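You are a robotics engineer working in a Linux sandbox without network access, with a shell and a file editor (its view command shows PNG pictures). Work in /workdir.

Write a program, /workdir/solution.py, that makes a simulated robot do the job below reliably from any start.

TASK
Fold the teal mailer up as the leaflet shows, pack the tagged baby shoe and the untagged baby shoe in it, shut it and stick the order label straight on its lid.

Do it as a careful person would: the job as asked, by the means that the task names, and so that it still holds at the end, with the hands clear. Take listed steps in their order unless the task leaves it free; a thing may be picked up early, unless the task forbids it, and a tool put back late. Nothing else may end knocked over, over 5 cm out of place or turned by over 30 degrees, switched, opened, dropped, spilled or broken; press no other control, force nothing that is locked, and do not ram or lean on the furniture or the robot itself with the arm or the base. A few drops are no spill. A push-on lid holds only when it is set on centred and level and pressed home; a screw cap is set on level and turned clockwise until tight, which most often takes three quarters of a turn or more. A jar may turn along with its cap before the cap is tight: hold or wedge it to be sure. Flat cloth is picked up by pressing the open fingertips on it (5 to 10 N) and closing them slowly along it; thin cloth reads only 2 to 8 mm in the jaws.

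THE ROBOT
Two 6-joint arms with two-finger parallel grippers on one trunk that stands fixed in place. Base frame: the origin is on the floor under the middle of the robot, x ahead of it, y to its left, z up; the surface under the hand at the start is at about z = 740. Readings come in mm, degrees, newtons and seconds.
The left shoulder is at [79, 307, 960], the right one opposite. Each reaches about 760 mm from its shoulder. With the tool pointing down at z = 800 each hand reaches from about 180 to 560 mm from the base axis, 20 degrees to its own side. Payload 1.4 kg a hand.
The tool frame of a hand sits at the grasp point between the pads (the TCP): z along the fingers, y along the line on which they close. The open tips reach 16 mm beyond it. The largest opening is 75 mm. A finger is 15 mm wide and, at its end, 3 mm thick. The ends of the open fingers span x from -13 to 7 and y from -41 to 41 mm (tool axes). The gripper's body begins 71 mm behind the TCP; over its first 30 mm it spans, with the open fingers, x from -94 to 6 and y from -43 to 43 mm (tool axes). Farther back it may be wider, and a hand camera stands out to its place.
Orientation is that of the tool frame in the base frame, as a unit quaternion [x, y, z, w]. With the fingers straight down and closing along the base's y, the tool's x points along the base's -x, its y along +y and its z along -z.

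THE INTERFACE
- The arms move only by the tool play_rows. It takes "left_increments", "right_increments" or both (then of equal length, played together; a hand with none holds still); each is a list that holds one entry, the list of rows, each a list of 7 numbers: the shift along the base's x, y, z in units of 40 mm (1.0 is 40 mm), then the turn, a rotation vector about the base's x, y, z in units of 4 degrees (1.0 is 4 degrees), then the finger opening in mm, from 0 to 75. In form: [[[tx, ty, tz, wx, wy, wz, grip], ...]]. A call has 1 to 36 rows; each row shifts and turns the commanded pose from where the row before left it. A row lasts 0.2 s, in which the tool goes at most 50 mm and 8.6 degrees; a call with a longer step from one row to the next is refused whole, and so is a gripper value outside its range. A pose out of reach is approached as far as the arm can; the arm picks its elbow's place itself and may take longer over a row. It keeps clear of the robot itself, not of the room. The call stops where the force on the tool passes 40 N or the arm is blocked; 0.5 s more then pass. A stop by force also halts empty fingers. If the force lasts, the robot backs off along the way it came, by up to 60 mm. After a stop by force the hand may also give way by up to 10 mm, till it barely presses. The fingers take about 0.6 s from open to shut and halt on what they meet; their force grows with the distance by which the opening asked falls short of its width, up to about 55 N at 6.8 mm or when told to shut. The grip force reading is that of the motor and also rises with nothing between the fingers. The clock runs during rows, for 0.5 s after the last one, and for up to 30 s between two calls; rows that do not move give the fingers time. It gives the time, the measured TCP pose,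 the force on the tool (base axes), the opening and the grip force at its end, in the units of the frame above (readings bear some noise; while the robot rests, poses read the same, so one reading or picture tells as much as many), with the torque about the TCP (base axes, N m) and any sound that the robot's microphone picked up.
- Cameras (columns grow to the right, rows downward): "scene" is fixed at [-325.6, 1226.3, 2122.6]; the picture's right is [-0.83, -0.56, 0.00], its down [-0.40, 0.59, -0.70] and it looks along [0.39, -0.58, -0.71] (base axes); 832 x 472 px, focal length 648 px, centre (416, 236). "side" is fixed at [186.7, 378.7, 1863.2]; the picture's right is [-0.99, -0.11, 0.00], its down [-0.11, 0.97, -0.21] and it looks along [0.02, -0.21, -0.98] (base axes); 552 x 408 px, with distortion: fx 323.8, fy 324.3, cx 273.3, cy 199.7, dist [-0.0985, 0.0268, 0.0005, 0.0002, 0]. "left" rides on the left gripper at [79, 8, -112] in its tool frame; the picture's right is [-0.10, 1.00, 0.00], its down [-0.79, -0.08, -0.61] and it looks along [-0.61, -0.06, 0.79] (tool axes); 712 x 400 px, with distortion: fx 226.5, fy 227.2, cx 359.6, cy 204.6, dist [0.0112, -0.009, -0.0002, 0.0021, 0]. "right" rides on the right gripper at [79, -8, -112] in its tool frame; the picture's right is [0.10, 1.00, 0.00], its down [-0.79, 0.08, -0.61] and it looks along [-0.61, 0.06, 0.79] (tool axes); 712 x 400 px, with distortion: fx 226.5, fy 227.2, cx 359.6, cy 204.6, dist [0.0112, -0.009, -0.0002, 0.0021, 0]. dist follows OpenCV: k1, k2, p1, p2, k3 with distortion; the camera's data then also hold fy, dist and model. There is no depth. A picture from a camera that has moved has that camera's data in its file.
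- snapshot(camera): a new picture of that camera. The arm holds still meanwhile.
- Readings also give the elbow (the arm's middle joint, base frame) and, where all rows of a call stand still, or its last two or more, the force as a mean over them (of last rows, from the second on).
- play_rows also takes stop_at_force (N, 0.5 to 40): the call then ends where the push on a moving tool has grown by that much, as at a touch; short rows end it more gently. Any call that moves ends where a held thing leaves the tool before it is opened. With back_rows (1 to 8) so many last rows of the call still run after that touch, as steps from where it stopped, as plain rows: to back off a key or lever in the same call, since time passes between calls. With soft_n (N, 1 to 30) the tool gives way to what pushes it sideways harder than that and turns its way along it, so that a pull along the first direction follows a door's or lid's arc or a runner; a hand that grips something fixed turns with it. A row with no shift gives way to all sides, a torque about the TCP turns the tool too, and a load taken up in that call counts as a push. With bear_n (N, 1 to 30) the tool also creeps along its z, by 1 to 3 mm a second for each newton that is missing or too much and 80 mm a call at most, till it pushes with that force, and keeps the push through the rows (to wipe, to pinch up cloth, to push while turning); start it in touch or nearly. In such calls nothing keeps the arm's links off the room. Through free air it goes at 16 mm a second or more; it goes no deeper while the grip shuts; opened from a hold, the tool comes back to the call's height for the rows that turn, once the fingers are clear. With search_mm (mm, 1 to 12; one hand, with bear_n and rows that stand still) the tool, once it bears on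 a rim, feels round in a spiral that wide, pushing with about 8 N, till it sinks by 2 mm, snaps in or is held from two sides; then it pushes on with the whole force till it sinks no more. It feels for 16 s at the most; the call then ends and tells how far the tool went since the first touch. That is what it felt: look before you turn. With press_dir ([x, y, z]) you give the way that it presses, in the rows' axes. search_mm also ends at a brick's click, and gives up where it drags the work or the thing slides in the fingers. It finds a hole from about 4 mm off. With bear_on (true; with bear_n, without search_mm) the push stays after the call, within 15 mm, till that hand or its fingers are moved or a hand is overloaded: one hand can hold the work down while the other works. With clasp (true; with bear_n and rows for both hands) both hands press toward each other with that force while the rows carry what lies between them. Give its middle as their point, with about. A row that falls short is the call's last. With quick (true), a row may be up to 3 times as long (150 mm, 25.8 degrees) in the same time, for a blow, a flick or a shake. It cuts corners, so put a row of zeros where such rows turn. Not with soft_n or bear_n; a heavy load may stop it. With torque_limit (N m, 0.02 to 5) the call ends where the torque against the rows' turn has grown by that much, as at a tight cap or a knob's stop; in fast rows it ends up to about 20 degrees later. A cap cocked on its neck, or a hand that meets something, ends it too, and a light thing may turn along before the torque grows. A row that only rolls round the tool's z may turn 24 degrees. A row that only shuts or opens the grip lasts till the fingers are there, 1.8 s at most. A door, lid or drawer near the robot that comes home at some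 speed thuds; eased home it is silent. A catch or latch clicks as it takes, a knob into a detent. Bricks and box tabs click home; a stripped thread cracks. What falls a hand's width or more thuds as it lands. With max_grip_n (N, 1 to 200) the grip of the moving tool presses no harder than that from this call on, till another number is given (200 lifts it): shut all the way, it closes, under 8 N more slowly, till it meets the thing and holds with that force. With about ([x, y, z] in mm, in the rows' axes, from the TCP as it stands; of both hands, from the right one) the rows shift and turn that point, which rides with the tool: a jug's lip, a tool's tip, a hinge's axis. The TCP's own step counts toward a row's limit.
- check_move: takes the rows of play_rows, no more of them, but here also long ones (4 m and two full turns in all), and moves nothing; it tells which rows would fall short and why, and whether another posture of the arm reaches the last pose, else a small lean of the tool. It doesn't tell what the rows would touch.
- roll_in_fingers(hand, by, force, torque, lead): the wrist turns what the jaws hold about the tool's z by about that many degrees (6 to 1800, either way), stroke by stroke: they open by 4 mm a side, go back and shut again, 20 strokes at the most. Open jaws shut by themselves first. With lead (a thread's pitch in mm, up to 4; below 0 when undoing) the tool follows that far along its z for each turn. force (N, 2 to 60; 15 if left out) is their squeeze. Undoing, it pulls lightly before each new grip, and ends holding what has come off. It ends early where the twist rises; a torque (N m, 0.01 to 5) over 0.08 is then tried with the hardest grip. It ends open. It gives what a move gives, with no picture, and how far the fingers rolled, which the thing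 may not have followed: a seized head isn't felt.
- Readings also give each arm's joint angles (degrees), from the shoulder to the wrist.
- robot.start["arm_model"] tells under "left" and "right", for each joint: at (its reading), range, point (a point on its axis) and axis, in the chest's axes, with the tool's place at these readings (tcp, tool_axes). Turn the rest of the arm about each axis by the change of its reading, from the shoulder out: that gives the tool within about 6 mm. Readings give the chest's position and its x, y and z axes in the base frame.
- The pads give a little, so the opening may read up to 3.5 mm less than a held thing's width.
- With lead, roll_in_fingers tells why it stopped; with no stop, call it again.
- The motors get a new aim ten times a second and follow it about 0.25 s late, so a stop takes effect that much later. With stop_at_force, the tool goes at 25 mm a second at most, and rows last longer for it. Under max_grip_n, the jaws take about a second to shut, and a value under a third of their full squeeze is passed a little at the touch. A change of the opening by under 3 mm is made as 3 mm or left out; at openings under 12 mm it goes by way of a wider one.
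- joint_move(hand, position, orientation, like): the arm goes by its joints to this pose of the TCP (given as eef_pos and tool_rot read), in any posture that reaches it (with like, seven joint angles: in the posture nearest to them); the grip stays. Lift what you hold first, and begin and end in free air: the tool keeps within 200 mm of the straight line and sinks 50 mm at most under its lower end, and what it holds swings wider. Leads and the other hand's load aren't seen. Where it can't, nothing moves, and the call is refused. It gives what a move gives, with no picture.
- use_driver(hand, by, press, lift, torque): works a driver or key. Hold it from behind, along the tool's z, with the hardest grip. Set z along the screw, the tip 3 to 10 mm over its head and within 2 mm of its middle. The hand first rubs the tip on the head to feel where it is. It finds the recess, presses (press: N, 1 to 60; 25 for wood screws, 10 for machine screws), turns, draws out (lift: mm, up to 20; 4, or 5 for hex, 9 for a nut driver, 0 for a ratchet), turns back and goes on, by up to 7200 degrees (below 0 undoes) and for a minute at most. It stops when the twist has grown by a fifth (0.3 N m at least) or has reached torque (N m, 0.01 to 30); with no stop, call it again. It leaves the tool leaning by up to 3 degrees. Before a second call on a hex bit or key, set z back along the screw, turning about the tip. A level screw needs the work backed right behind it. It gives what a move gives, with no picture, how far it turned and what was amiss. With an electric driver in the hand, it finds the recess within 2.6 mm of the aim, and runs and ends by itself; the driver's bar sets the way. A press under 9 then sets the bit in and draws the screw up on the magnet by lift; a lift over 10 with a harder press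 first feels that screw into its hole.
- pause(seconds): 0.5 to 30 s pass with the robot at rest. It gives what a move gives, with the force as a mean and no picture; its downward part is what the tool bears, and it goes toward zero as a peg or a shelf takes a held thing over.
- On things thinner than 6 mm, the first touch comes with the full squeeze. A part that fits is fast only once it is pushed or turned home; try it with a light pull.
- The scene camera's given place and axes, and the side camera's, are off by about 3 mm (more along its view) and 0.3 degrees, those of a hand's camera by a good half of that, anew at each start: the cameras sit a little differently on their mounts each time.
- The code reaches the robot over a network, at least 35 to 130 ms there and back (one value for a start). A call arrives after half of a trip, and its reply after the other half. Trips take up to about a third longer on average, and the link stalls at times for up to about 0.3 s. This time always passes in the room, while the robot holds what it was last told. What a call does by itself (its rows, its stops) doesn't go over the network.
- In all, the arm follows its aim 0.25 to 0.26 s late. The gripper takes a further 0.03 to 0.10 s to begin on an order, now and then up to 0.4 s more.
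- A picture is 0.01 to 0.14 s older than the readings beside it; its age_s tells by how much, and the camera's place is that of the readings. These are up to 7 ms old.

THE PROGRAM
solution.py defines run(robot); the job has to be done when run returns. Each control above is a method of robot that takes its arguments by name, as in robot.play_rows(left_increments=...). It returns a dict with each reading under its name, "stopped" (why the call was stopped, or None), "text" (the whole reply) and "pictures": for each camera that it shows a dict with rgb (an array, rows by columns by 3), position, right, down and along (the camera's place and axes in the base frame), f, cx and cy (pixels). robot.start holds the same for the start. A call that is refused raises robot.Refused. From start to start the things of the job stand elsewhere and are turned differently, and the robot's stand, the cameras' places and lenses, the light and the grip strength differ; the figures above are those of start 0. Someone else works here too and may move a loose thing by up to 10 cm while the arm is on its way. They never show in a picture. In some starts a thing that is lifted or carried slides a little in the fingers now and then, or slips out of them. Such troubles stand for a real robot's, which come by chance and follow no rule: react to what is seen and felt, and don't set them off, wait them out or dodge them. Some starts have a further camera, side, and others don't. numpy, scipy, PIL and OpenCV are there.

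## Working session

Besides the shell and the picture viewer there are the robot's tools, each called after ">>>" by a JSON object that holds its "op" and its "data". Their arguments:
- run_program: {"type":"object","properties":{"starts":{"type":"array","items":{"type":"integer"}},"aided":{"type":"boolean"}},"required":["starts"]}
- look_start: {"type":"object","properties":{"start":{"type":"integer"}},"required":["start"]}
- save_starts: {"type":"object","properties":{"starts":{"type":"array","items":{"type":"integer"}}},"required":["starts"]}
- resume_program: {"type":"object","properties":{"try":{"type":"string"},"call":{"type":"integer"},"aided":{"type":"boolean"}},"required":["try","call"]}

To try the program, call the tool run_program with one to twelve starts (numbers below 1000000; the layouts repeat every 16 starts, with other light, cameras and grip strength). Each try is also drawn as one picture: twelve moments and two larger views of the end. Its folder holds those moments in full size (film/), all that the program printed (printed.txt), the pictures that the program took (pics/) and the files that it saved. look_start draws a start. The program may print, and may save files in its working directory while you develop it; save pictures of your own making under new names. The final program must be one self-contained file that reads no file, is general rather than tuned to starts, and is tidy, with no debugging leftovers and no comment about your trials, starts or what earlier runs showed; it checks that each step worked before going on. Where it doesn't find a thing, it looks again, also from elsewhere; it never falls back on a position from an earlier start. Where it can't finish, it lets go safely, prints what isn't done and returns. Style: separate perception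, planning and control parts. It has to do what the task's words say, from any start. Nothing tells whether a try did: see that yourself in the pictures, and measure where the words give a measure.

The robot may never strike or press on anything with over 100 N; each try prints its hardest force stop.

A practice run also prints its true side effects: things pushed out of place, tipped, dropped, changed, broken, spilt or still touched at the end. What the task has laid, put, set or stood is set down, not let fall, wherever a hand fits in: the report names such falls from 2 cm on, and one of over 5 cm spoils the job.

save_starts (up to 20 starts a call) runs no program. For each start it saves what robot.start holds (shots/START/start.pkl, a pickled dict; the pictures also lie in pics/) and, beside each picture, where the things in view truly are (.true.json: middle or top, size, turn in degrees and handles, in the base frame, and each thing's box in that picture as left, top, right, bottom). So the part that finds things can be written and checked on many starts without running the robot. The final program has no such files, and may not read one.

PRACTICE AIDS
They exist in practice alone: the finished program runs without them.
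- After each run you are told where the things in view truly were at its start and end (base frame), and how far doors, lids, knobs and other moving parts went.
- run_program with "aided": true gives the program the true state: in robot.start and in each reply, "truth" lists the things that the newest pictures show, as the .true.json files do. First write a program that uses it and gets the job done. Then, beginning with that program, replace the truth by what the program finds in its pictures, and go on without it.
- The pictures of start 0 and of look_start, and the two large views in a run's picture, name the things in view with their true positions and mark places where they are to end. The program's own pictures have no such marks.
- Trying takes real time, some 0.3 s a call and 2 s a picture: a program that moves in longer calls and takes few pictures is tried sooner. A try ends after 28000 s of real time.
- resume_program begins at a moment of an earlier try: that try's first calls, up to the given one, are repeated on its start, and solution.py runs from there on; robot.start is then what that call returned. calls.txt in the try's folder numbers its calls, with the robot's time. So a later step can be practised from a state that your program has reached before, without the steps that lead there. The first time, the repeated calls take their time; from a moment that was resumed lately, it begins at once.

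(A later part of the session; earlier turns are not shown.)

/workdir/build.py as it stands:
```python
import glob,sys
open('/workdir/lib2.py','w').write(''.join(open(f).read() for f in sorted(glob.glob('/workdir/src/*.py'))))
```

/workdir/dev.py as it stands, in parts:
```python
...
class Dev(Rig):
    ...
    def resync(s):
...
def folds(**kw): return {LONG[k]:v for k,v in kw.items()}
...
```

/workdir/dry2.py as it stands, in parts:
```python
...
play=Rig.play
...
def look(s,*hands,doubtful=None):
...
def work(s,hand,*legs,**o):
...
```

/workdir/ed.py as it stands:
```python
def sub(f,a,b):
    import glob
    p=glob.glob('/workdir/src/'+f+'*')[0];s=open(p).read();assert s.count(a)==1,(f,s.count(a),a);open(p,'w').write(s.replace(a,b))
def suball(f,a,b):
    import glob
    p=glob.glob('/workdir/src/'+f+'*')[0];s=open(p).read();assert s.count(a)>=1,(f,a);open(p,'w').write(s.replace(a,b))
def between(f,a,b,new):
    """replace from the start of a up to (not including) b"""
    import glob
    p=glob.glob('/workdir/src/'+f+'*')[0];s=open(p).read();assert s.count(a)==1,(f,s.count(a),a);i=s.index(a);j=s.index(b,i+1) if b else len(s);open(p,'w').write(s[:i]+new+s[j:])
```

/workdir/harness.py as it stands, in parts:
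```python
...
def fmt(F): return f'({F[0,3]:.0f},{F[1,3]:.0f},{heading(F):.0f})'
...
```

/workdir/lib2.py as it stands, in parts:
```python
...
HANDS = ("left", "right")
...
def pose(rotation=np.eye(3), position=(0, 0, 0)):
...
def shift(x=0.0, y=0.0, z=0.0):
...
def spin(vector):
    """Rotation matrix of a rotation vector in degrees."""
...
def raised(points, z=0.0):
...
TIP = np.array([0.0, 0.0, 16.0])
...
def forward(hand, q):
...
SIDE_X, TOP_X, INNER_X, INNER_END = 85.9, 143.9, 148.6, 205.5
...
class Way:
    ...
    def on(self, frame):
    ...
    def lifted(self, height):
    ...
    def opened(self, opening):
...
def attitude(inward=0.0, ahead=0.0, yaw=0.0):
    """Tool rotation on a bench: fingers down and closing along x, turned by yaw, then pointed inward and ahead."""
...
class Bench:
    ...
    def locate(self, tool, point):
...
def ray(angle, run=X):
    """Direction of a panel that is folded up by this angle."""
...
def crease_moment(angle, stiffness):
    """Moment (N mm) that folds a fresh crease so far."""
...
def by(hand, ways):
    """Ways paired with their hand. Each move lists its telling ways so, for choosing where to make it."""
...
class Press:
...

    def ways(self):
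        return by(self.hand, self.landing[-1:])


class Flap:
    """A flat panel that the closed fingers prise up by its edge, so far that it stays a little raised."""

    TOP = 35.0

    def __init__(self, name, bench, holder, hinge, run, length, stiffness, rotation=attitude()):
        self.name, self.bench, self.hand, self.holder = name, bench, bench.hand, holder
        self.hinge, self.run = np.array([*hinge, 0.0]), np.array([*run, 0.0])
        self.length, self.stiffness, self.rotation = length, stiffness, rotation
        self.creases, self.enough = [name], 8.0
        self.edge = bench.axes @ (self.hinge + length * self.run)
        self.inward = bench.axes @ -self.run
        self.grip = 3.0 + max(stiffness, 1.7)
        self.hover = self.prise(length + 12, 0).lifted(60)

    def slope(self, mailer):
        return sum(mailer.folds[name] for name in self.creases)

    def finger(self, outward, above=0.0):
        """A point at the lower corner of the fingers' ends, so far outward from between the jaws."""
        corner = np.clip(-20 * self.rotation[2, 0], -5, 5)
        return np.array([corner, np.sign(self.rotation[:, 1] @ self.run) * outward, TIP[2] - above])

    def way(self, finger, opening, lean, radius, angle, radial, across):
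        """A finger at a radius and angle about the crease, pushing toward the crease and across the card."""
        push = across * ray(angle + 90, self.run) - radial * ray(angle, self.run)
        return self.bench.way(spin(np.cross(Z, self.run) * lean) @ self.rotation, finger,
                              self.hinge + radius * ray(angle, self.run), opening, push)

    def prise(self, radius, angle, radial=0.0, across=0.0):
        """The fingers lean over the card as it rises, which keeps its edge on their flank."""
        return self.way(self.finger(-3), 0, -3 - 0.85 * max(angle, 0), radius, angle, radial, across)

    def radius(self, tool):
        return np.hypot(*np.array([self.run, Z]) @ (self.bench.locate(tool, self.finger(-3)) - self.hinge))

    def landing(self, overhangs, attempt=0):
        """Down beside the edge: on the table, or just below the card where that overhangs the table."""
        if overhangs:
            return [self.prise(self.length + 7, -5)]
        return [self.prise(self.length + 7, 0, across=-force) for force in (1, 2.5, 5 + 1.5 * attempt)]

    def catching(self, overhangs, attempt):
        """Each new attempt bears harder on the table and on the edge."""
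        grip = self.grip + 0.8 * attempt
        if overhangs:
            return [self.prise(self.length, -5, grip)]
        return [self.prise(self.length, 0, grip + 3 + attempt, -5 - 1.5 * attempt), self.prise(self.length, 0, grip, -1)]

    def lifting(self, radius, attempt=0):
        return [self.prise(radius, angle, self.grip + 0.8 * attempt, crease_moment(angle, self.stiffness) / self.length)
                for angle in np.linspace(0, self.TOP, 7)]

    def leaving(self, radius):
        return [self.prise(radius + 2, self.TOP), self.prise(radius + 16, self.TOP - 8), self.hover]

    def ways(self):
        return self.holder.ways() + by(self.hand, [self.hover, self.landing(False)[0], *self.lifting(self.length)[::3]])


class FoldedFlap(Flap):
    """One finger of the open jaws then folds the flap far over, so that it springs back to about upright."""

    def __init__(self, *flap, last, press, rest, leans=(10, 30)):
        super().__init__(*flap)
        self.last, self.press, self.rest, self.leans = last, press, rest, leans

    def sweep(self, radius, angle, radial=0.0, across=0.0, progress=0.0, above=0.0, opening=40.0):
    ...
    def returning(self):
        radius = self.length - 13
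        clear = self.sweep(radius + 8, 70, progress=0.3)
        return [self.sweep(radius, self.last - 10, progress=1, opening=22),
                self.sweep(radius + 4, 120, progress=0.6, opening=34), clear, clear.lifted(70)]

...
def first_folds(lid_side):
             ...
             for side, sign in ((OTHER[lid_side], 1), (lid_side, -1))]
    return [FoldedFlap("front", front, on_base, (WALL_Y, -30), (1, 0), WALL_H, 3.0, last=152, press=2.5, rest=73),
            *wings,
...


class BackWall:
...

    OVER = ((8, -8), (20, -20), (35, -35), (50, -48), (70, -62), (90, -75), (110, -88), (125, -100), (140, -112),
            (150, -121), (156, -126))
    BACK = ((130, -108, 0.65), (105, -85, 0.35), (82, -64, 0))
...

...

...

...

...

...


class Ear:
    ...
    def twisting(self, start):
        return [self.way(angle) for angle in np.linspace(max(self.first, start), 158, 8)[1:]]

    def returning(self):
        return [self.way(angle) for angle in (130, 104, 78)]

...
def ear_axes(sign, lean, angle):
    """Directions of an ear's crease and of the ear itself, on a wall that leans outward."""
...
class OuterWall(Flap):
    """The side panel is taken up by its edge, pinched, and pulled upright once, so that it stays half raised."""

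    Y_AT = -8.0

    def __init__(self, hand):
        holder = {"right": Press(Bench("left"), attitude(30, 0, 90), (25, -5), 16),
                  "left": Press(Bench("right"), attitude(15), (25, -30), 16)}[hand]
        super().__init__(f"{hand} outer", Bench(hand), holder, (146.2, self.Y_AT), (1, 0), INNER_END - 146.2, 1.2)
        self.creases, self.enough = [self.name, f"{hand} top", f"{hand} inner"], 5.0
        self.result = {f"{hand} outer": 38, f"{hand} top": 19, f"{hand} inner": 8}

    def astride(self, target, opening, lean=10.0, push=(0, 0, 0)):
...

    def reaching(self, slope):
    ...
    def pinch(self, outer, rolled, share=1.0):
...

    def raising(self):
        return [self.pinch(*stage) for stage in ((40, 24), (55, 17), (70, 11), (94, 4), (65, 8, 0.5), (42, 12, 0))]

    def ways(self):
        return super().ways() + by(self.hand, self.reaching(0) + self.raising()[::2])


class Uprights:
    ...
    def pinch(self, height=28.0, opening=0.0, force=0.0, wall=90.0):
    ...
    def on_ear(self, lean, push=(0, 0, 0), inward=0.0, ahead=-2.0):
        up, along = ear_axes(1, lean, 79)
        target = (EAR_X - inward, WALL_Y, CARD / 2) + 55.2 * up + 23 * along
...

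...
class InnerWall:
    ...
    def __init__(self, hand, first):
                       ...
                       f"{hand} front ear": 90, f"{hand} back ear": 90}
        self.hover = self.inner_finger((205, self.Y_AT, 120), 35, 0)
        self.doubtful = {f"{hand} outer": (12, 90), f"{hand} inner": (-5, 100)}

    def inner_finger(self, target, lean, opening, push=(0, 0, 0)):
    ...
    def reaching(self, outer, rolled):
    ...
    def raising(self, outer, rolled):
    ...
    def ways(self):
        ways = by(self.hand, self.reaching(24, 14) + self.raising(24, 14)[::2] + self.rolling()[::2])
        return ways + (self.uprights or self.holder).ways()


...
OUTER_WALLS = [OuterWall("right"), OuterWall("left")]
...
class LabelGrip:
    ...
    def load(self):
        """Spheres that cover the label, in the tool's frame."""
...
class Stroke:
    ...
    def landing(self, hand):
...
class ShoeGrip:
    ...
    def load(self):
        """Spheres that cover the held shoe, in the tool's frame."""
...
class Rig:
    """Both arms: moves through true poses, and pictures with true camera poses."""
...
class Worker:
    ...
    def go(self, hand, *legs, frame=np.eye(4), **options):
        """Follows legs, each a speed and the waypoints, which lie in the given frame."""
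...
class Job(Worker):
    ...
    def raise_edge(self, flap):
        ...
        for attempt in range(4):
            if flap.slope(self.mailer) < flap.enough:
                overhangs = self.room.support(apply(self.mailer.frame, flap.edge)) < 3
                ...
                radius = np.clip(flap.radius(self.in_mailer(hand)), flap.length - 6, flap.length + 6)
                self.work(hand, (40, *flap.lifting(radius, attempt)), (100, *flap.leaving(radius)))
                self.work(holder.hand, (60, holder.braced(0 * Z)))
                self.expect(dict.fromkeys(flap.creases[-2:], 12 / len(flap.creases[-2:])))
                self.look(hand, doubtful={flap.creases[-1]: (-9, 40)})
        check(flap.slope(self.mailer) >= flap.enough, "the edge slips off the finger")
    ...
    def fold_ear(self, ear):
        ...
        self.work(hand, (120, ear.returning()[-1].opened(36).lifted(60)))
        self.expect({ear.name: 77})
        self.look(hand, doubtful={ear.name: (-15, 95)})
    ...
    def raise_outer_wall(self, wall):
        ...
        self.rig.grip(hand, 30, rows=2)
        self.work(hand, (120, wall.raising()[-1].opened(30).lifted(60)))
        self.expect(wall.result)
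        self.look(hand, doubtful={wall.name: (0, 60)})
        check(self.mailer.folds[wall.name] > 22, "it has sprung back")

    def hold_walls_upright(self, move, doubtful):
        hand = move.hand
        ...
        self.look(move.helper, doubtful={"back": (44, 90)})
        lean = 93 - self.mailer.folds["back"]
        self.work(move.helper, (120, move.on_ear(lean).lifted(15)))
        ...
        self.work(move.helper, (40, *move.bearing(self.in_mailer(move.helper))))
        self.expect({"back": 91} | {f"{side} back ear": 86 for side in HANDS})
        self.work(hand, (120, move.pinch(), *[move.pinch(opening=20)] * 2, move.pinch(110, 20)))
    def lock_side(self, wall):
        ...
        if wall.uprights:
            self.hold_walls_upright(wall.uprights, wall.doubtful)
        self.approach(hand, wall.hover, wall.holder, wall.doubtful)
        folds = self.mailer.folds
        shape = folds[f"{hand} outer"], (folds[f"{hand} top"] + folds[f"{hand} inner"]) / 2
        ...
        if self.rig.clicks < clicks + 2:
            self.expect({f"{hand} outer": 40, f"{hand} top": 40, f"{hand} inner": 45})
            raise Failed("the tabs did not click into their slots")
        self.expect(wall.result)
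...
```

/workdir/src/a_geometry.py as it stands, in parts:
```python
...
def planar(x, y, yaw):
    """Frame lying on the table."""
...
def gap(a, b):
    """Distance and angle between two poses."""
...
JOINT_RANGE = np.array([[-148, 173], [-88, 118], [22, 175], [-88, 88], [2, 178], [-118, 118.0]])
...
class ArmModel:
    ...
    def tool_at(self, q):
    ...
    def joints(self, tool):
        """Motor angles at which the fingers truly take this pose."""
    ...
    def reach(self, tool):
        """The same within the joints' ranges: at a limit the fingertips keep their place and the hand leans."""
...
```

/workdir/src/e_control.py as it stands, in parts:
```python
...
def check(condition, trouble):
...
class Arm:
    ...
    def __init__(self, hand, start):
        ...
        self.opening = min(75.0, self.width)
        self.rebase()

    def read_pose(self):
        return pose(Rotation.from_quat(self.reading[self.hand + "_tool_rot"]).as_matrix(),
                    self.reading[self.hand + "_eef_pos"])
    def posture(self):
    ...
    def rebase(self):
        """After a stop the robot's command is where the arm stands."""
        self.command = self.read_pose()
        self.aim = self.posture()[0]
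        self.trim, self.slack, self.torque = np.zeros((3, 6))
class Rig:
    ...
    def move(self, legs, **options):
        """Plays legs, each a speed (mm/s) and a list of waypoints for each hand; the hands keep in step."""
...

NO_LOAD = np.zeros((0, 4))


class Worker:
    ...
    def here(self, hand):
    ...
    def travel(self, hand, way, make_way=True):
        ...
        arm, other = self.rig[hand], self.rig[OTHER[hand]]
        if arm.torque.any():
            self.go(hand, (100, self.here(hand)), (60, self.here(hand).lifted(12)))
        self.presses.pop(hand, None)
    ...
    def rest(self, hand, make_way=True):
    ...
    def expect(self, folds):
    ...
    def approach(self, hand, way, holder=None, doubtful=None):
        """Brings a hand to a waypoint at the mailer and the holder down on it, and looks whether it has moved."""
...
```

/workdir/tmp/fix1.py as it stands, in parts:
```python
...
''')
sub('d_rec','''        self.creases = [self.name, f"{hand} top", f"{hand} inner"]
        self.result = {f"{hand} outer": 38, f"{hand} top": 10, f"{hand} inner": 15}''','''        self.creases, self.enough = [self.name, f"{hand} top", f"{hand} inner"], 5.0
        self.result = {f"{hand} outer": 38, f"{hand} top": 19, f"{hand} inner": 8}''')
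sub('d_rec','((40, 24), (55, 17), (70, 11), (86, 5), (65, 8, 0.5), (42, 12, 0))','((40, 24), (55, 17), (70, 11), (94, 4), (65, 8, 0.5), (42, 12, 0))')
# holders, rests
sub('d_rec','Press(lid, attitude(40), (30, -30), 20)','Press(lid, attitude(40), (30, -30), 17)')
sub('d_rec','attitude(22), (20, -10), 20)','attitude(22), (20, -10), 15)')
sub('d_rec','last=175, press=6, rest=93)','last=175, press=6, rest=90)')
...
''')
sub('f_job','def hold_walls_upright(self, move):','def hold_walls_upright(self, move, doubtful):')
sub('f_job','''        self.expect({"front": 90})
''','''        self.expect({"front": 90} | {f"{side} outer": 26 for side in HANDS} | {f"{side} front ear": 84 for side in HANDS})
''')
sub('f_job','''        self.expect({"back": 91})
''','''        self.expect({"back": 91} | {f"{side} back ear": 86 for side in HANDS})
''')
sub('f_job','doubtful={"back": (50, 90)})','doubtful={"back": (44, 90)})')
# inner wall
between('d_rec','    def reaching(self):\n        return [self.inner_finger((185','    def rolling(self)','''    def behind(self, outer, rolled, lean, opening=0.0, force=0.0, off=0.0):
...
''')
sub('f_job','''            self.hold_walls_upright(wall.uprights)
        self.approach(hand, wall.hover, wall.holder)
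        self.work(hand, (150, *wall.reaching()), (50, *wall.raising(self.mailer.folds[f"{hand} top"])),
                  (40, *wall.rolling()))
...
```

```bash
cd /workdir && cat > tmp/q1.py <<'E'
import sys;sys.path[:0]=['/workdir']
from harness import *
d,n=pickle.load(open('runs/082_start10/ck_17.pkl','rb'))
rig=d['rig'];F=planar(354,152,-90);w=OUTER_WALLS[0];m=rig.models['right']
print(JOINT_RANGE.T, m.params[:6])
for way in [w.hover,w.landing(False)[0],*w.lifting(59)[::2]]:
    t=way.on(F).tool;print(m.joints(t),m.reach(t), gap(m.tool_at(m.reach(t)),t))
print({k:(fmt(v.frame),round(v.least)) for k,v in d['stances'].items()})
E
python3 tmp/q1.py; grep -E "^29[0-9] " runs/082_start10/calls.txt | head -3; grep -n "def inverse" -A32 src/a_geometry.py
```

```text
[[-148.  -88.   22.  -88.    2. -118.]
 [ 173.  118.  175.   88.  178.  118.]] [-0.1  0.5 -0.3  5.2 -1.8 -1.7]
[38.  35.5 94.9 46.3 93.2 39.1] [38.  35.5 94.9 46.3 93.2 39.1] (np.float64(0.09114082414581808), np.float64(0.01599874408302375))
[38.7 43.  97.6 36.1 93.2 39.8] [38.7 43.  97.6 36.1 93.2 39.8] (np.float64(0.09819017602815124), np.float64(0.01698806318475675))
[39.6 43.8 96.1 36.9 93.1 40.6] [39.6 43.8 96.1 36.9 93.1 40.6] (np.float64(0.09842815282616423), np.float64(0.017095542292103142))
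[ 42.9  48.4  85.2  50.  100.3  44.6] [ 42.9  48.4  85.2  50.  100.3  44.6] (np.float64(0.0923466194041727), np.float64(0.01728062053045705))
[ 46.1  55.4  71.4  64.6 106.6  49.2] [ 46.1  55.4  71.4  64.6 106.6  49.2] (np.float64(0.08496218258418047), np.float64(0.01748708460541978))
[ 49.   65.8  52.7  81.7 111.9  54.4] [ 49.   65.8  52.7  81.7 111.9  54.4] (np.float64(0.076630503684505), np.float64(0.017488108017185144))
{'blank': ('(370,60,2)', 0), 'right front ear': ('(340,85,-83)', 12), 'right back ear': ('(340,85,-83)', 12), 'left front ear': ('(380,180,-90)', 0), 'left back ear': ('(380,180,-90)', 0), 'right outer': ('(360,155,-90)', 0), 'left outer': ('(360,155,-90)', 0), 'right inner': ('(360,155,-90)', 0), 'left inner': ('(360,155,-90)', 0), 'shoes': ('(360,155,-90)', 0)}
290 589.6 s play_rows
291 590.8 s play_rows
292 590.9 s snapshot
172:def inverse(hand, tool):
173-    """Joint angles for a tool pose; a pose beyond reach gives a straight elbow."""
174-    side = SIDE[hand]
175-    cross = apply(tool, WRIST_IN_TOOL) - arm_root(hand)
176-    azimuth = np.degrees(np.arctan2(cross[1], cross[0]))
177-    m = spin(Z * -azimuth) @ tool[:3, :3] @ DOWN
178-    lean = np.degrees(np.arcsin(np.clip(-m[1, 2], -1, 1)))
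179-    pitch = np.degrees(np.arctan2(m[0, 2], m[2, 2]))
180-    roll = np.degrees(np.arctan2(m[1, 0], m[1, 1]))
181-    out = np.hypot(cross[0], cross[1]) - 20 + WRIST * sind(pitch)
182-    up = cross[2] + WRIST * cosd(pitch)
183-    forearm = np.linalg.norm(FOREARM)
184-    bend = np.arccos(np.clip((out**2 + up**2 - UPPER_ARM**2 - forearm**2) / (2 * UPPER_ARM * forearm), -1, 1))
185-    shoulder = np.degrees(np.arctan2(out, up)
186-                          - np.arctan2(forearm * np.sin(bend), UPPER_ARM + forearm * np.cos(bend)))
187-    elbow = np.degrees(bend + np.arctan2(FOREARM[2], FOREARM[0]))
188-    return np.array([-side * azimuth, shoulder, elbow, pitch + 180 - shoulder - elbow,
189-                     90 + side * lean, side * roll])
190-
191-
192-def joint_torque(hand, q, point, force):
193-    """Torques (N m) with which the joints make a point of the tool exert a force."""
194-    tool, (shoulder, elbow, wrist, cross) = chain(hand, q)
195-    side = SIDE[hand]
196-    swing = spin(Z * -side * q[0])
197-    pitched = swing @ spin(Y * (q[1] + q[2] + q[3] - 180))
198-    axes = np.array([-side * Z, *[swing[:, 1]] * 3, side * pitched[:, 0], -side * tool[:3, 2]])
199-    levers = apply(tool, point) - np.array([arm_root(hand), shoulder, elbow, wrist, cross, cross])
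200-    return np.cross(axes, levers) @ force / 1000
201-
202-
203-def joint_margin(q):
204-    return min((q - JOINT_RANGE[:, 0]).min(), (JOINT_RANGE[:, 1] - q).min())
```

```bash
cd /workdir && cat > tmp/q2.py <<'E'
import sys;sys.path[:0]=['/workdir']
from harness import *
np.set_printoptions(precision=2)
for d in sorted(glob.glob('runs/080_*')):
    M=pickle.load(open(d+'/pics.pkl','rb'))
    for h in HANDS:
        rows=[m['arms'][h][0] for m in M if m['camera']==h and ('calibrate' in m['where'] or 'picture_from' in m['where'])]
        lag=np.array([r[2] for r in rows]);tq=np.array([r[1] for r in rows])
        hi,lo=np.percentile(lag,85,axis=0),np.percentile(lag,15,axis=0)
        print(d[9:],h[0],len(rows),'mid',(hi+lo)/2,'half',(hi-lo)/2,'tq',tq.mean(0)[1:5])
E
python3 tmp/q2.py
```

```text
start10 l 15 mid [ 0.01 -0.11  0.11  0.02  0.14 -0.15] half [0.22 0.79 0.65 0.48 0.5  0.38] tq [6.03 4.57 0.02 0.13]
start10 r 15 mid [-0.02 -0.04 -0.04  0.28  0.04  0.01] half [0.36 0.91 0.74 0.48 0.53 0.63] tq [7.51 5.18 0.59 0.11]
start11 l 15 mid [-0.07 -0.12  0.25 -0.14  0.06 -0.06] half [0.25 0.86 0.74 0.49 0.64 0.41] tq [7.43 4.81 0.23 0.13]
start11 r 15 mid [ 0.11 -0.04  0.07 -0.01  0.04  0.13] half [0.36 0.94 0.75 0.52 0.53 0.59] tq [7.51 5.05 0.4  0.14]
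start2 l 15 mid [ 0.07 -0.04 -0.02  0.21  0.16  0.04] half [0.28 0.88 0.79 0.64 0.58 0.59] tq [6.42 4.67 0.1  0.16]
start2 r 15 mid [ 0.14 -0.1   0.15 -0.17  0.1   0.07] half [0.27 0.74 0.77 0.53 0.56 0.57] tq [6.3  4.95 0.28 0.1 ]
start3 l 15 mid [ 0.06 -0.07  0.13  0.06  0.05  0.05] half [0.25 0.83 0.75 0.52 0.67 0.49] tq [7.46 4.78 0.17 0.15]
start3 r 15 mid [-0.04 -0.02  0.14 -0.1   0.04  0.02] half [0.31 0.71 0.63 0.55 0.6  0.61] tq [7.38 4.94 0.4  0.13]
start4 l 15 mid [ 0.04 -0.27  0.29 -0.01  0.16 -0.  ] half [0.22 0.68 0.73 0.48 0.65 0.51] tq [5.71 4.84 0.29 0.15]
start4 r 15 mid [ 0.07 -0.1   0.19  0.18  0.1   0.03] half [0.26 0.64 0.67 0.53 0.64 0.56] tq [6.45 4.92 0.38 0.15]
start5 l 15 mid [ 0.07 -0.06  0.05  0.01 -0.03 -0.09] half [0.23 0.64 0.54 0.52 0.56 0.35] tq [6.69 4.87 0.28 0.12]
start5 r 15 mid [ 0.02  0.04 -0.07  0.09 -0.08  0.06] half [0.25 0.93 0.58 0.49 0.73 0.41] tq [7.73 5.01 0.35 0.11]
start6 l 15 mid [-0.05 -0.34  0.3   0.03  0.17  0.04] half [0.26 0.76 0.72 0.4  0.52 0.41] tq [7.46 4.71 0.21 0.16]
start6 r 15 mid [ 0.01 -0.02  0.06 -0.05  0.06  0.1 ] half [0.22 0.7  0.59 0.36 0.51 0.5 ] tq [6.6  4.71 0.2  0.12]
start7 l 15 mid [ 0.08 -0.14  0.35 -0.02  0.1  -0.09] half [0.31 0.85 0.79 0.81 0.62 0.55] tq [7.05 4.81 0.31 0.15]
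start7 r 15 mid [-0.14 -0.06  0.07 -0.1   0.07  0.08] half [0.35 0.83 0.76 0.5  0.54 0.52] tq [7.65 4.92 0.32 0.13]
```

```bash
cd /workdir && cat > tmp/q3.py <<'E'
import sys;sys.path[:0]=['/workdir']
from harness import *
np.set_printoptions(precision=2)
M=pickle.load(open('runs/082_start10/pics.pkl','rb'))
for m in M[:9]:
    print(m['n'],m['camera'],'R',m['arms']['right'][0][0].round(1),m['arms']['right'][0][2],'L',m['arms']['left'][0][2])
E
python3 tmp/q3.py; cat tmp/v.py | head -30; python3 tmp/v.py 082_start10:298,303
```

```text
285 left R [-15.4  -0.4 113.2  62.4  93.9 -24.3] [-0.23  0.2   2.1  -2.93  1.31 -0.12] L [-0.63  0.22 -0.27  0.58  0.62  0.09]
292 left R [-15.5  -0.5 113.3  62.4  93.9 -24.3] [-0.29  0.14  2.11 -2.89  1.3  -0.17] L [-0.69 -0.05  1.08 -0.27  0.25 -0.54]
295 right R [38.  36.4 95.3 46.1 94.8 38.8] [-0.27 -0.23  1.39  0.05  1.14 -0.27] L [-0.19 -0.91  0.98  0.13  0.88  0.15]
296 left R [38.  36.4 95.3 46.1 94.8 38.8] [-0.27 -0.23  1.39  0.05  1.14 -0.27] L [-0.19 -0.91  0.98  0.13  0.88  0.15]
298 right R [38.1 36.4 95.3 46.  94.9 38.9] [-0.22 -0.26  1.42 -0.04  1.21 -0.22] L [-0.18 -4.73 -1.71 -0.81 -3.66  0.04]
303 right R [38.  36.3 95.5 46.2 94.6 38.8] [0.34 1.53 0.34 0.18 1.82 0.48] L [-0.51 -4.69 -1.71 -0.84 -3.79 -0.13]
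308 right R [37.9 36.  96.2 45.8 94.5 38.9] [ 0.25  1.45  0.6  -0.08  1.73  0.49] L [-0.85 -4.43 -1.97 -0.6  -3.83 -0.24]
313 right R [37.9 35.8 96.3 45.8 94.7 38.9] [ 0.34  1.26  0.69 -0.09  1.97  0.44] L [-0.76 -4.5  -1.61 -0.51 -3.54 -0.01]
318 right R [38.  36.1 95.7 46.3 94.6 39.1] [0.4  1.48 0.19 0.38 1.83 0.66] L [-0.64 -4.44 -1.72 -0.42 -3.52 -0.06]
import sys;sys.path[:0]=['/workdir']
from off import *
def view(items,cols=2,scale=1,model=True,crop=None):
    ims=[]
    for run,ns in items:
        M=metas(run)
        for m in M:
            if m['n'] in ns:
                p=pic(m);im=draw(p,Mailer(*m['mailer']) if model and m['mailer'] else None)
                if m['camera']!='scene': im=im[::-1,::-1].copy()
                cv2.putText(im,f"{run} {m['n']} {m['camera']}",(5,15),0,.5,(255,0,0),1);ims.append(im)
    sheet(ims,cols,scale=scale)
if __name__=='__main__':
    a=sys.argv[1:];model='-n' not in a;a=[x for x in a if x!='-n']
    view([(x.split(':')[0],list(map(int,x.split(':')[1].split(',')))) for x in a],model=model)
```

View /workdir/runs/082_start10/film.png

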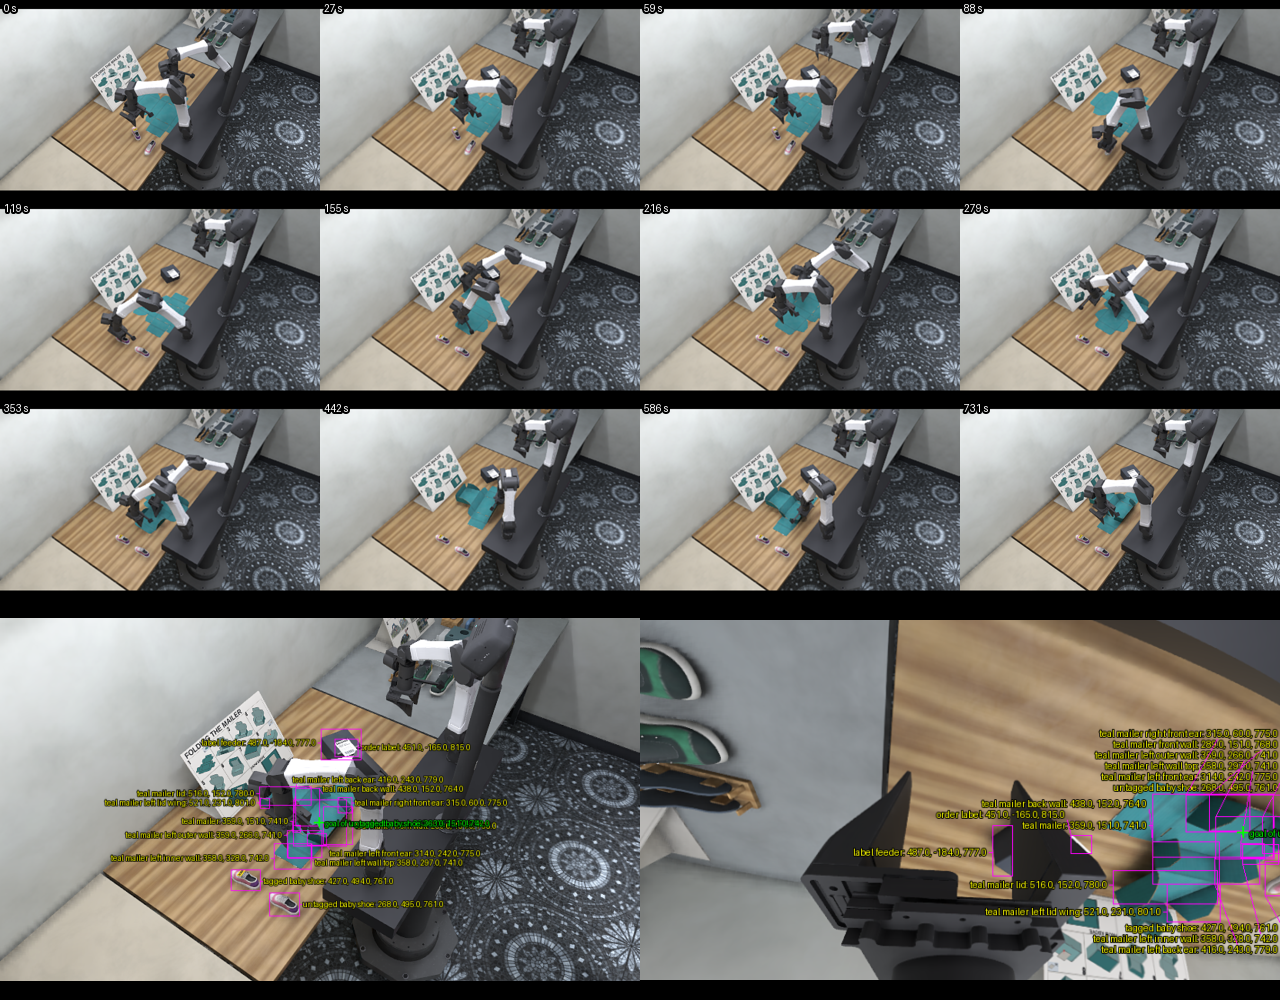

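```bash
cd /workdir
cat > tmp/fix3.py <<'E'
import sys;sys.path.insert(0,'/workdir')
from ed import *
# resync
sub('e_con','''        self.rebase()

    def read_pose''','''        self.rebase()
        self.unsure = False

    def read_pose''')
sub('e_con','''        """After a stop the robot's command is where the arm stands."""
        self.command = self.read_pose()
''','''        """After a stop the robot's command is about where the arm stands."""
        self.command, self.unsure = self.read_pose(), True
''')
sub('e_con','''

NO_LOAD = np.zeros((0, 4))''','''
    def find_command(self, hand):
        """A free hand arrives from either side; the mean of where it stops tells what the robot's command is."""
        arm, reached = self[hand], []
        aim, arm.trim = arm.aim, np.zeros(6)
        for sign in (1, -1):
            self.play({hand: [(aim + sign * off, arm.opening, np.zeros(6)) for off in (3, 3, 2, 1, 0, 0)]})
            reached.append(arm.posture()[0])
        found, meant = forward(hand, np.mean(reached, axis=0)), forward(hand, aim)
        arm.command = pose(found[:3, :3] @ meant[:3, :3].T @ arm.command[:3, :3],
                           arm.command[:3, 3] + found[:3, 3] - meant[:3, 3])


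NO_LOAD = np.zeros((0, 4))''')
sub('e_con','''        if arm.torque.any():
            self.go(hand, (100, self.here(hand)), (60''','''        if arm.unsure:
            arm.unsure = False
            self.rest(hand, make_way)
            self.rig.find_command(hand)
        if arm.torque.any():
            self.go(hand, (100, self.here(hand)), (60''')
# prise on the true path of the edge
between('d_rec','class Flap:','class FoldedFlap','''class Flap:
    """A flat panel that the closed fingers prise up by its edge, so far that it stays a little raised."""

    TOP, ENOUGH = 38.0, 8.0

    def __init__(self, name, bench, holder, hinge, run, length, stiffness, rotation=attitude()):
        self.name, self.bench, self.hand, self.holder = name, bench, bench.hand, holder
        self.hinge, self.run = np.array([*hinge, 0.0]), np.array([*run, 0.0])
        self.length, self.stiffness, self.rotation = length, stiffness, rotation
        self.creases = [name]
        self.edge = bench.axes @ (self.hinge + length * self.run)
        self.inward = bench.axes @ -self.run
        self.grip = 3.0 + max(stiffness, 1.7)
        self.hover = self.prise(length + 12, 0).lifted(60)

    def slope(self, mailer):
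        return sum(mailer.folds[name] for name in self.creases)

    def hinge_at(self, slope):
        return self.hinge

    def finger(self, outward, above=0.0):
        """A point at the lower corner of the fingers' ends, so far outward from between the jaws."""
        corner = np.clip(-20 * self.rotation[2, 0], -5, 5)
        return np.array([corner, np.sign(self.rotation[:, 1] @ self.run) * outward, TIP[2] - above])

    def way(self, finger, opening, lean, radius, angle, radial, across):
        """A finger at a radius and angle about the crease, pushing toward the crease and across the card."""
        push = across * ray(angle + 90, self.run) - radial * ray(angle, self.run)
        return self.bench.way(spin(np.cross(Z, self.run) * lean) @ self.rotation, finger,
                              self.hinge_at(angle) + radius * ray(angle, self.run), opening, push)

    def prise(self, radius, angle, radial=0.0, across=0.0):
        """The fingers lean over the card as it rises, which keeps its edge on their flank."""
        return self.way(self.finger(-3), 0, -4 - 0.82 * np.clip(angle, 0, 34), radius, angle, radial, across)

    def radius(self, tool):
        return np.hypot(*np.array([self.run, Z]) @ (self.bench.locate(tool, self.finger(-3)) - self.hinge))

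    def landing(self, overhangs, attempt=0):
        """Down beside the edge: on the table, or just below the card where that overhangs the table."""
        if overhangs:
            return [self.prise(self.length + 7, -5)]
        return [self.prise(self.length + 7, 0, across=-force) for force in (1, 2.5, 5 + attempt)]

    def catching(self, overhangs, attempt):
        """Each new attempt bears a little harder on the table."""
        if overhangs:
            return [self.prise(self.length, -5, self.grip)]
        return [self.prise(self.length, 0, self.grip + 3 + attempt, -5 - attempt),
                self.prise(self.length, 0, self.grip, -1 - attempt)]

    def lifting(self, radius):
        ways = [self.prise(radius, angle, self.grip, crease_moment(angle, self.stiffness) / self.length)
                for angle in np.linspace(0, self.TOP, 7)]
        return ways + ways[-1:]

    def leaving(self, radius):
        return [self.prise(radius + 2, self.TOP), self.prise(radius + 16, self.TOP - 8), self.hover]

    def ways(self):
        return self.holder.ways() + by(self.hand, [self.hover, self.landing(False)[0], *self.lifting(self.length)[::3]])


''')
sub('f_job','flap.lifting(radius, attempt)','flap.lifting(radius)')
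suball('f_job','flap.enough','flap.ENOUGH')
sub('f_job','''                self.expect(dict.fromkeys(flap.creases[-2:], 12 / len(flap.creases[-2:])))
''','''                self.expect(dict.fromkeys(flap.creases, 12 / len(flap.creases)))
''')
sub('f_job','doubtful={flap.creases[-1]: (-9, 40)})','doubtful={name: (-3, 36 / len(flap.creases)) for name in flap.creases})')
sub('d_rec','''    Y_AT = -8.0

    def __init__(self, hand):
        holder''','''    TOP, ENOUGH, Y_AT = 44.0, 6.0, -8.0

    def __init__(self, hand):
        holder''')
sub('d_rec','''        self.creases, self.enough = [self.name, f"{hand} top", f"{hand} inner"], 5.0
        self.result = {f"{hand} outer": 38, f"{hand} top": 19, f"{hand} inner": 8}
''','''        self.creases = [self.name, f"{hand} top", f"{hand} inner"]
        self.result = {f"{hand} outer": 56, f"{hand} top": 7, f"{hand} inner": 2}

    def hinge_at(self, slope):
        """The outer wall takes a share of the slope and lifts the creases above it."""
        return (SIDE_X, self.Y_AT, 0) + (self.hinge[0] - SIDE_X) * ray(0.3 * max(slope, 0))
''')
between('d_rec','''    def raising(self):
        return [self.pinch(*stage) for stage in ((40, 24)''','''    def ways(self):
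        return super().ways() + by(self.hand, self.reaching(0)''','''    def raising(self):
        stages = ((40, 24), (55, 17), (70, 11), (88, 4, 1.2), (106, -4, 1.5), *[(120, -11, 1.7)] * 3, (90, -3, 0.6),
                  (60, 4, 0))
        return [self.pinch(*stage) for stage in stages]

''')
sub('d_rec','pinched, and pulled upright once, so that it stays half raised.','pinched, and pulled far over once, so that it stays steep.')
sub('f_job','''doubtful={wall.name: (0, 60)})
        check(self.mailer.folds[wall.name] > 22,''','''doubtful={wall.name: (0, 80)})
        check(self.mailer.folds[wall.name] > 38,''')
sub('f_job','''        self.work(hand, (120, wall.raising()[-1].opened(30).lifted(60)))
''','''        self.work(hand, (120, wall.raising()[-1].opened(30).lifted(35), wall.viewpoint))
''')
sub('d_rec','''    def hinge_at(self, slope):
        """The outer''','''        self.viewpoint = self.bench.way(attitude(20), TIP, (165, -75, 135), 30)

    def hinge_at(self, slope):
        """The outer''')
sub('d_rec','''inner": 2}

        self.viewpoint''','''inner": 2}
        self.viewpoint''')
sub('d_rec','self.reaching(0) + self.raising()[::2])','self.reaching(0) + self.raising()[::2] + [self.viewpoint])')
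# dwell at the peaks
sub('d_rec','np.linspace(max(self.first, start), 158, 8)[1:]]','(*np.linspace(max(self.first, start), 158, 8)[1:], 158, 158)]')
sub('d_rec','for angle in (130, 104, 78)]','for angle in (132, 106, 81)]')
sub('f_job','self.expect({ear.name: 77})','self.expect({ear.name: 81})')
sub('d_rec','(150, -121), (156, -126))','(150, -121), (154, -124), (154, -124))')
sub('d_rec','up, along = ear_axes(1, lean, 79)','up, along = ear_axes(1, lean, 82)')
# the look after the front wall
sub('d_rec','''last, press, rest, leans=(10, 30)):
        super().__init__(*flap)
        self.last, self.press, self.rest, self.leans = last, press, rest, leans''','''last, press, rest, leans=(10, 30), peek=0.0):
        super().__init__(*flap)
        self.last, self.press, self.rest, self.leans, self.peek = last, press, rest, leans, peek''')
sub('d_rec','''clear, clear.lifted(70)]''','''clear, clear.lifted(35),
                clear.lifted(70).on(shift(*self.peek * self.inward))]''')
sub('d_rec','last=152, press=2.5, rest=73),','last=152, press=2.5, rest=73,\n                       peek=50),')
# lock
sub('d_rec','self.inner_finger((205, self.Y_AT, 120), 35, 0)','self.inner_finger((195, -75, 130), 28, 0)')
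sub('d_rec','self.reaching(24, 14) + self.raising(24, 14)[::2]','self.reaching(54, 4) + self.raising(54, 4)[::2]')
sub('d_rec','''        self.doubtful = {f"{hand} outer": (12, 90), f"{hand} inner": (-5, 100)}
''','')
between('f_job','    def hold_walls_upright','        lean = 93','''    def hold_walls_upright(self, move):
        hand = move.hand
        self.approach(hand, move.pinch(90, 54, wall=72), doubtful={"front": (55, 92)})
        self.work(hand, (100, move.pinch(opening=54, wall=self.mailer.folds["front"])), (40, move.pinch(opening=8)))
        self.pinch(hand, "the front wall")
        self.work(hand, (40, move.pinch(), move.pinch(force=7)))
        self.expect({"front": 90} | {f"{side} front ear": 87 for side in HANDS})
        self.approach(move.helper, move.on_ear(30).lifted(70), doubtful={"back": (44, 90)})
''')
sub('f_job','''            self.hold_walls_upright(wall.uprights, wall.doubtful)
        self.approach(hand, wall.hover, wall.holder, wall.doubtful)
''','''            self.hold_walls_upright(wall.uprights)
        self.approach(hand, wall.hover, wall.holder, {f"{hand} outer": (15, 75)})
''')
sub('f_job','''            self.expect({f"{hand} outer": 40, f"{hand} top": 40, f"{hand} inner": 45})
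''','''            self.expect({f"{hand} outer": 54, f"{hand} top": 42, f"{hand} inner": 48})
            self.look(hand, doubtful={f"{hand} outer": (12, 90), f"{hand} inner": (0, 100)})
''')
sub('f_job','''f"{side} back ear": 86''','''f"{side} back ear": 87''')
E
python3 tmp/fix3.py && python3 build.py && cat dry2.py | head -70
```

```text
"""kinematic dry run of lib2 with truth for perception: python3 dry2.py layouts..."""
import sys,os,time,pickle,traceback
sys.path.insert(0,'/workdir')
import lib2
from lib2 import *
from util import load,truth
np.set_printoptions(suppress=True,precision=1,linewidth=200)
POSES=pickle.load(open('/workdir/tmp/poses.pkl','rb'))
class Fake:
    Refused=RuntimeError
    def __init__(s,n):
        s.start=load(n);s.r={k:v for k,v in s.start.items() if k.startswith(('left_','right_'))};s.t=0;s.calls=0;s.shots=0
    def reply(s): return dict(s.r,stopped=None,text='',clock=s.t,pictures=s.start['pictures'])
    def snapshot(s,camera): s.shots+=1;return s.reply()
    def play_rows(s,**k):
        s.calls+=1;n=0
        for h in HANDS:
            rows=k.get(h+'_increments',[[]])[0];n=max(n,len(rows))
            for row in rows: assert np.linalg.norm(row[:3])*40<=50 and np.linalg.norm(row[3:6])*4<=8.6,('row too long',row)
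        s.t+=.2*n+.6
        for h in HANDS:
            a=s.rig[h];T=forward(h,a.aim);s.r[h+'_eef_pos']=T[:3,3];s.r[h+'_tool_rot']=Rotation.from_matrix(T[:3,:3]).as_quat();s.r[h+'_width']=a.opening
        return s.reply()
def fmt(F): return f'({F[0,3]:.0f},{F[1,3]:.0f},{heading(F):.0f})'
play=Rig.play
def checked(s,tracks,**o):
    job=G['job'];st=[f for f in traceback.extract_stack() if f.filename.endswith('lib2.py')]
    names=[f.name for f in st];trav='travel' in names or 'rest' in names
    tag=G['step']+':'+next((f'{f.name}{f.lineno}' for f in st[::-1] if f.name not in('play','move','go','work','travel','rest','approach','grip','settle','bear_down')),'')
    fix=Blocks(job.room.fixtures()+job.room.shoe_boxes()) if job.room.label is not None else None
    card=Blocks(job.mailer.boxes()) if job.mailer else None
    N=len(next(iter(tracks.values())))
    for i in range(N):
        Sp={};v={}
        for h in HANDS:
            q,w,tq=tracks[h][i] if h in tracks else (s[h].aim,s[h].opening,s[h].torque)
            Sp[h]=s[h].model.spheres(q,w)
            if h in tracks:
                v['own'+h[0]]=(own_gap(Sp[h]),10);v['mg'+h[0]]=(joint_margin(q+tq/Arm.STIFFNESS),2);v['tab'+h[0]]=((Sp[h][48:,2]-Sp[h][48:,3]).min()-740,5);v['trunk'+h[0]]=(Blocks(STAND).clearance(Sp[h][:-4]),10)
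                if fix and 'pick_' not in ' '.join(names) : v['fix'+h[0]]=(fix.clearance(Sp[h]),6)
                if card and trav and 0<i<N-1: v['card'+h[0]]=(card.clearance(Sp[h]),-7.5)
        v['hh']=(clearance(*Sp.values()),4)
        for k,(x,lim) in v.items():
            if x<lim: W[tag,k]=min(W.get((tag,k),1e9),x)
    return play(s,tracks,**o)
Rig.play=checked
G={}
_reach=ArmModel.reach
def reach(s,tool):
    q=_reach(s,tool);g=gap(tool,s.tool_at(q))
    if g[0]+g[1]>6:
        st=[f for f in traceback.extract_stack() if f.filename.endswith('lib2.py')]
        if 'plan_travel' not in [f.name for f in st]:
            G['bad']=(s.joints(tool).round(),apply(tool,TIP).round());k=(G['step']+':'+next(f'{f.name}{f.lineno}' for f in st[::-1] if f.name not in('play','move','go','work')),'lean'+s.hand[0]);W[k]=max(W.get(k,0),g[0]+g[1])
    return q
ArmModel.reach=reach
def look(s,*hands,doubtful=None):
    G['robot'].shots+=len(hands);return 0.
Worker.look=look
Job.pinch=lambda s,hand,what:s.rig.grip(hand,0)
Job.holds_shoe=lambda s,h:True
lib2.find_shoe_near=lambda p,e,o:e
lib2.shoe_lies_at=lambda p,s:True
lib2.find_label=lambda p,g,*a:g
_ls=Job.lock_side
def find_mailer(s): c,y=POSES[G['n']];s.mailer=Mailer(planar(c[0],c[1],y))
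def calibrate(s,heights,count):
    s.rest('right')
    for hand in HANDS:
        s.rest(OTHER[hand])
```

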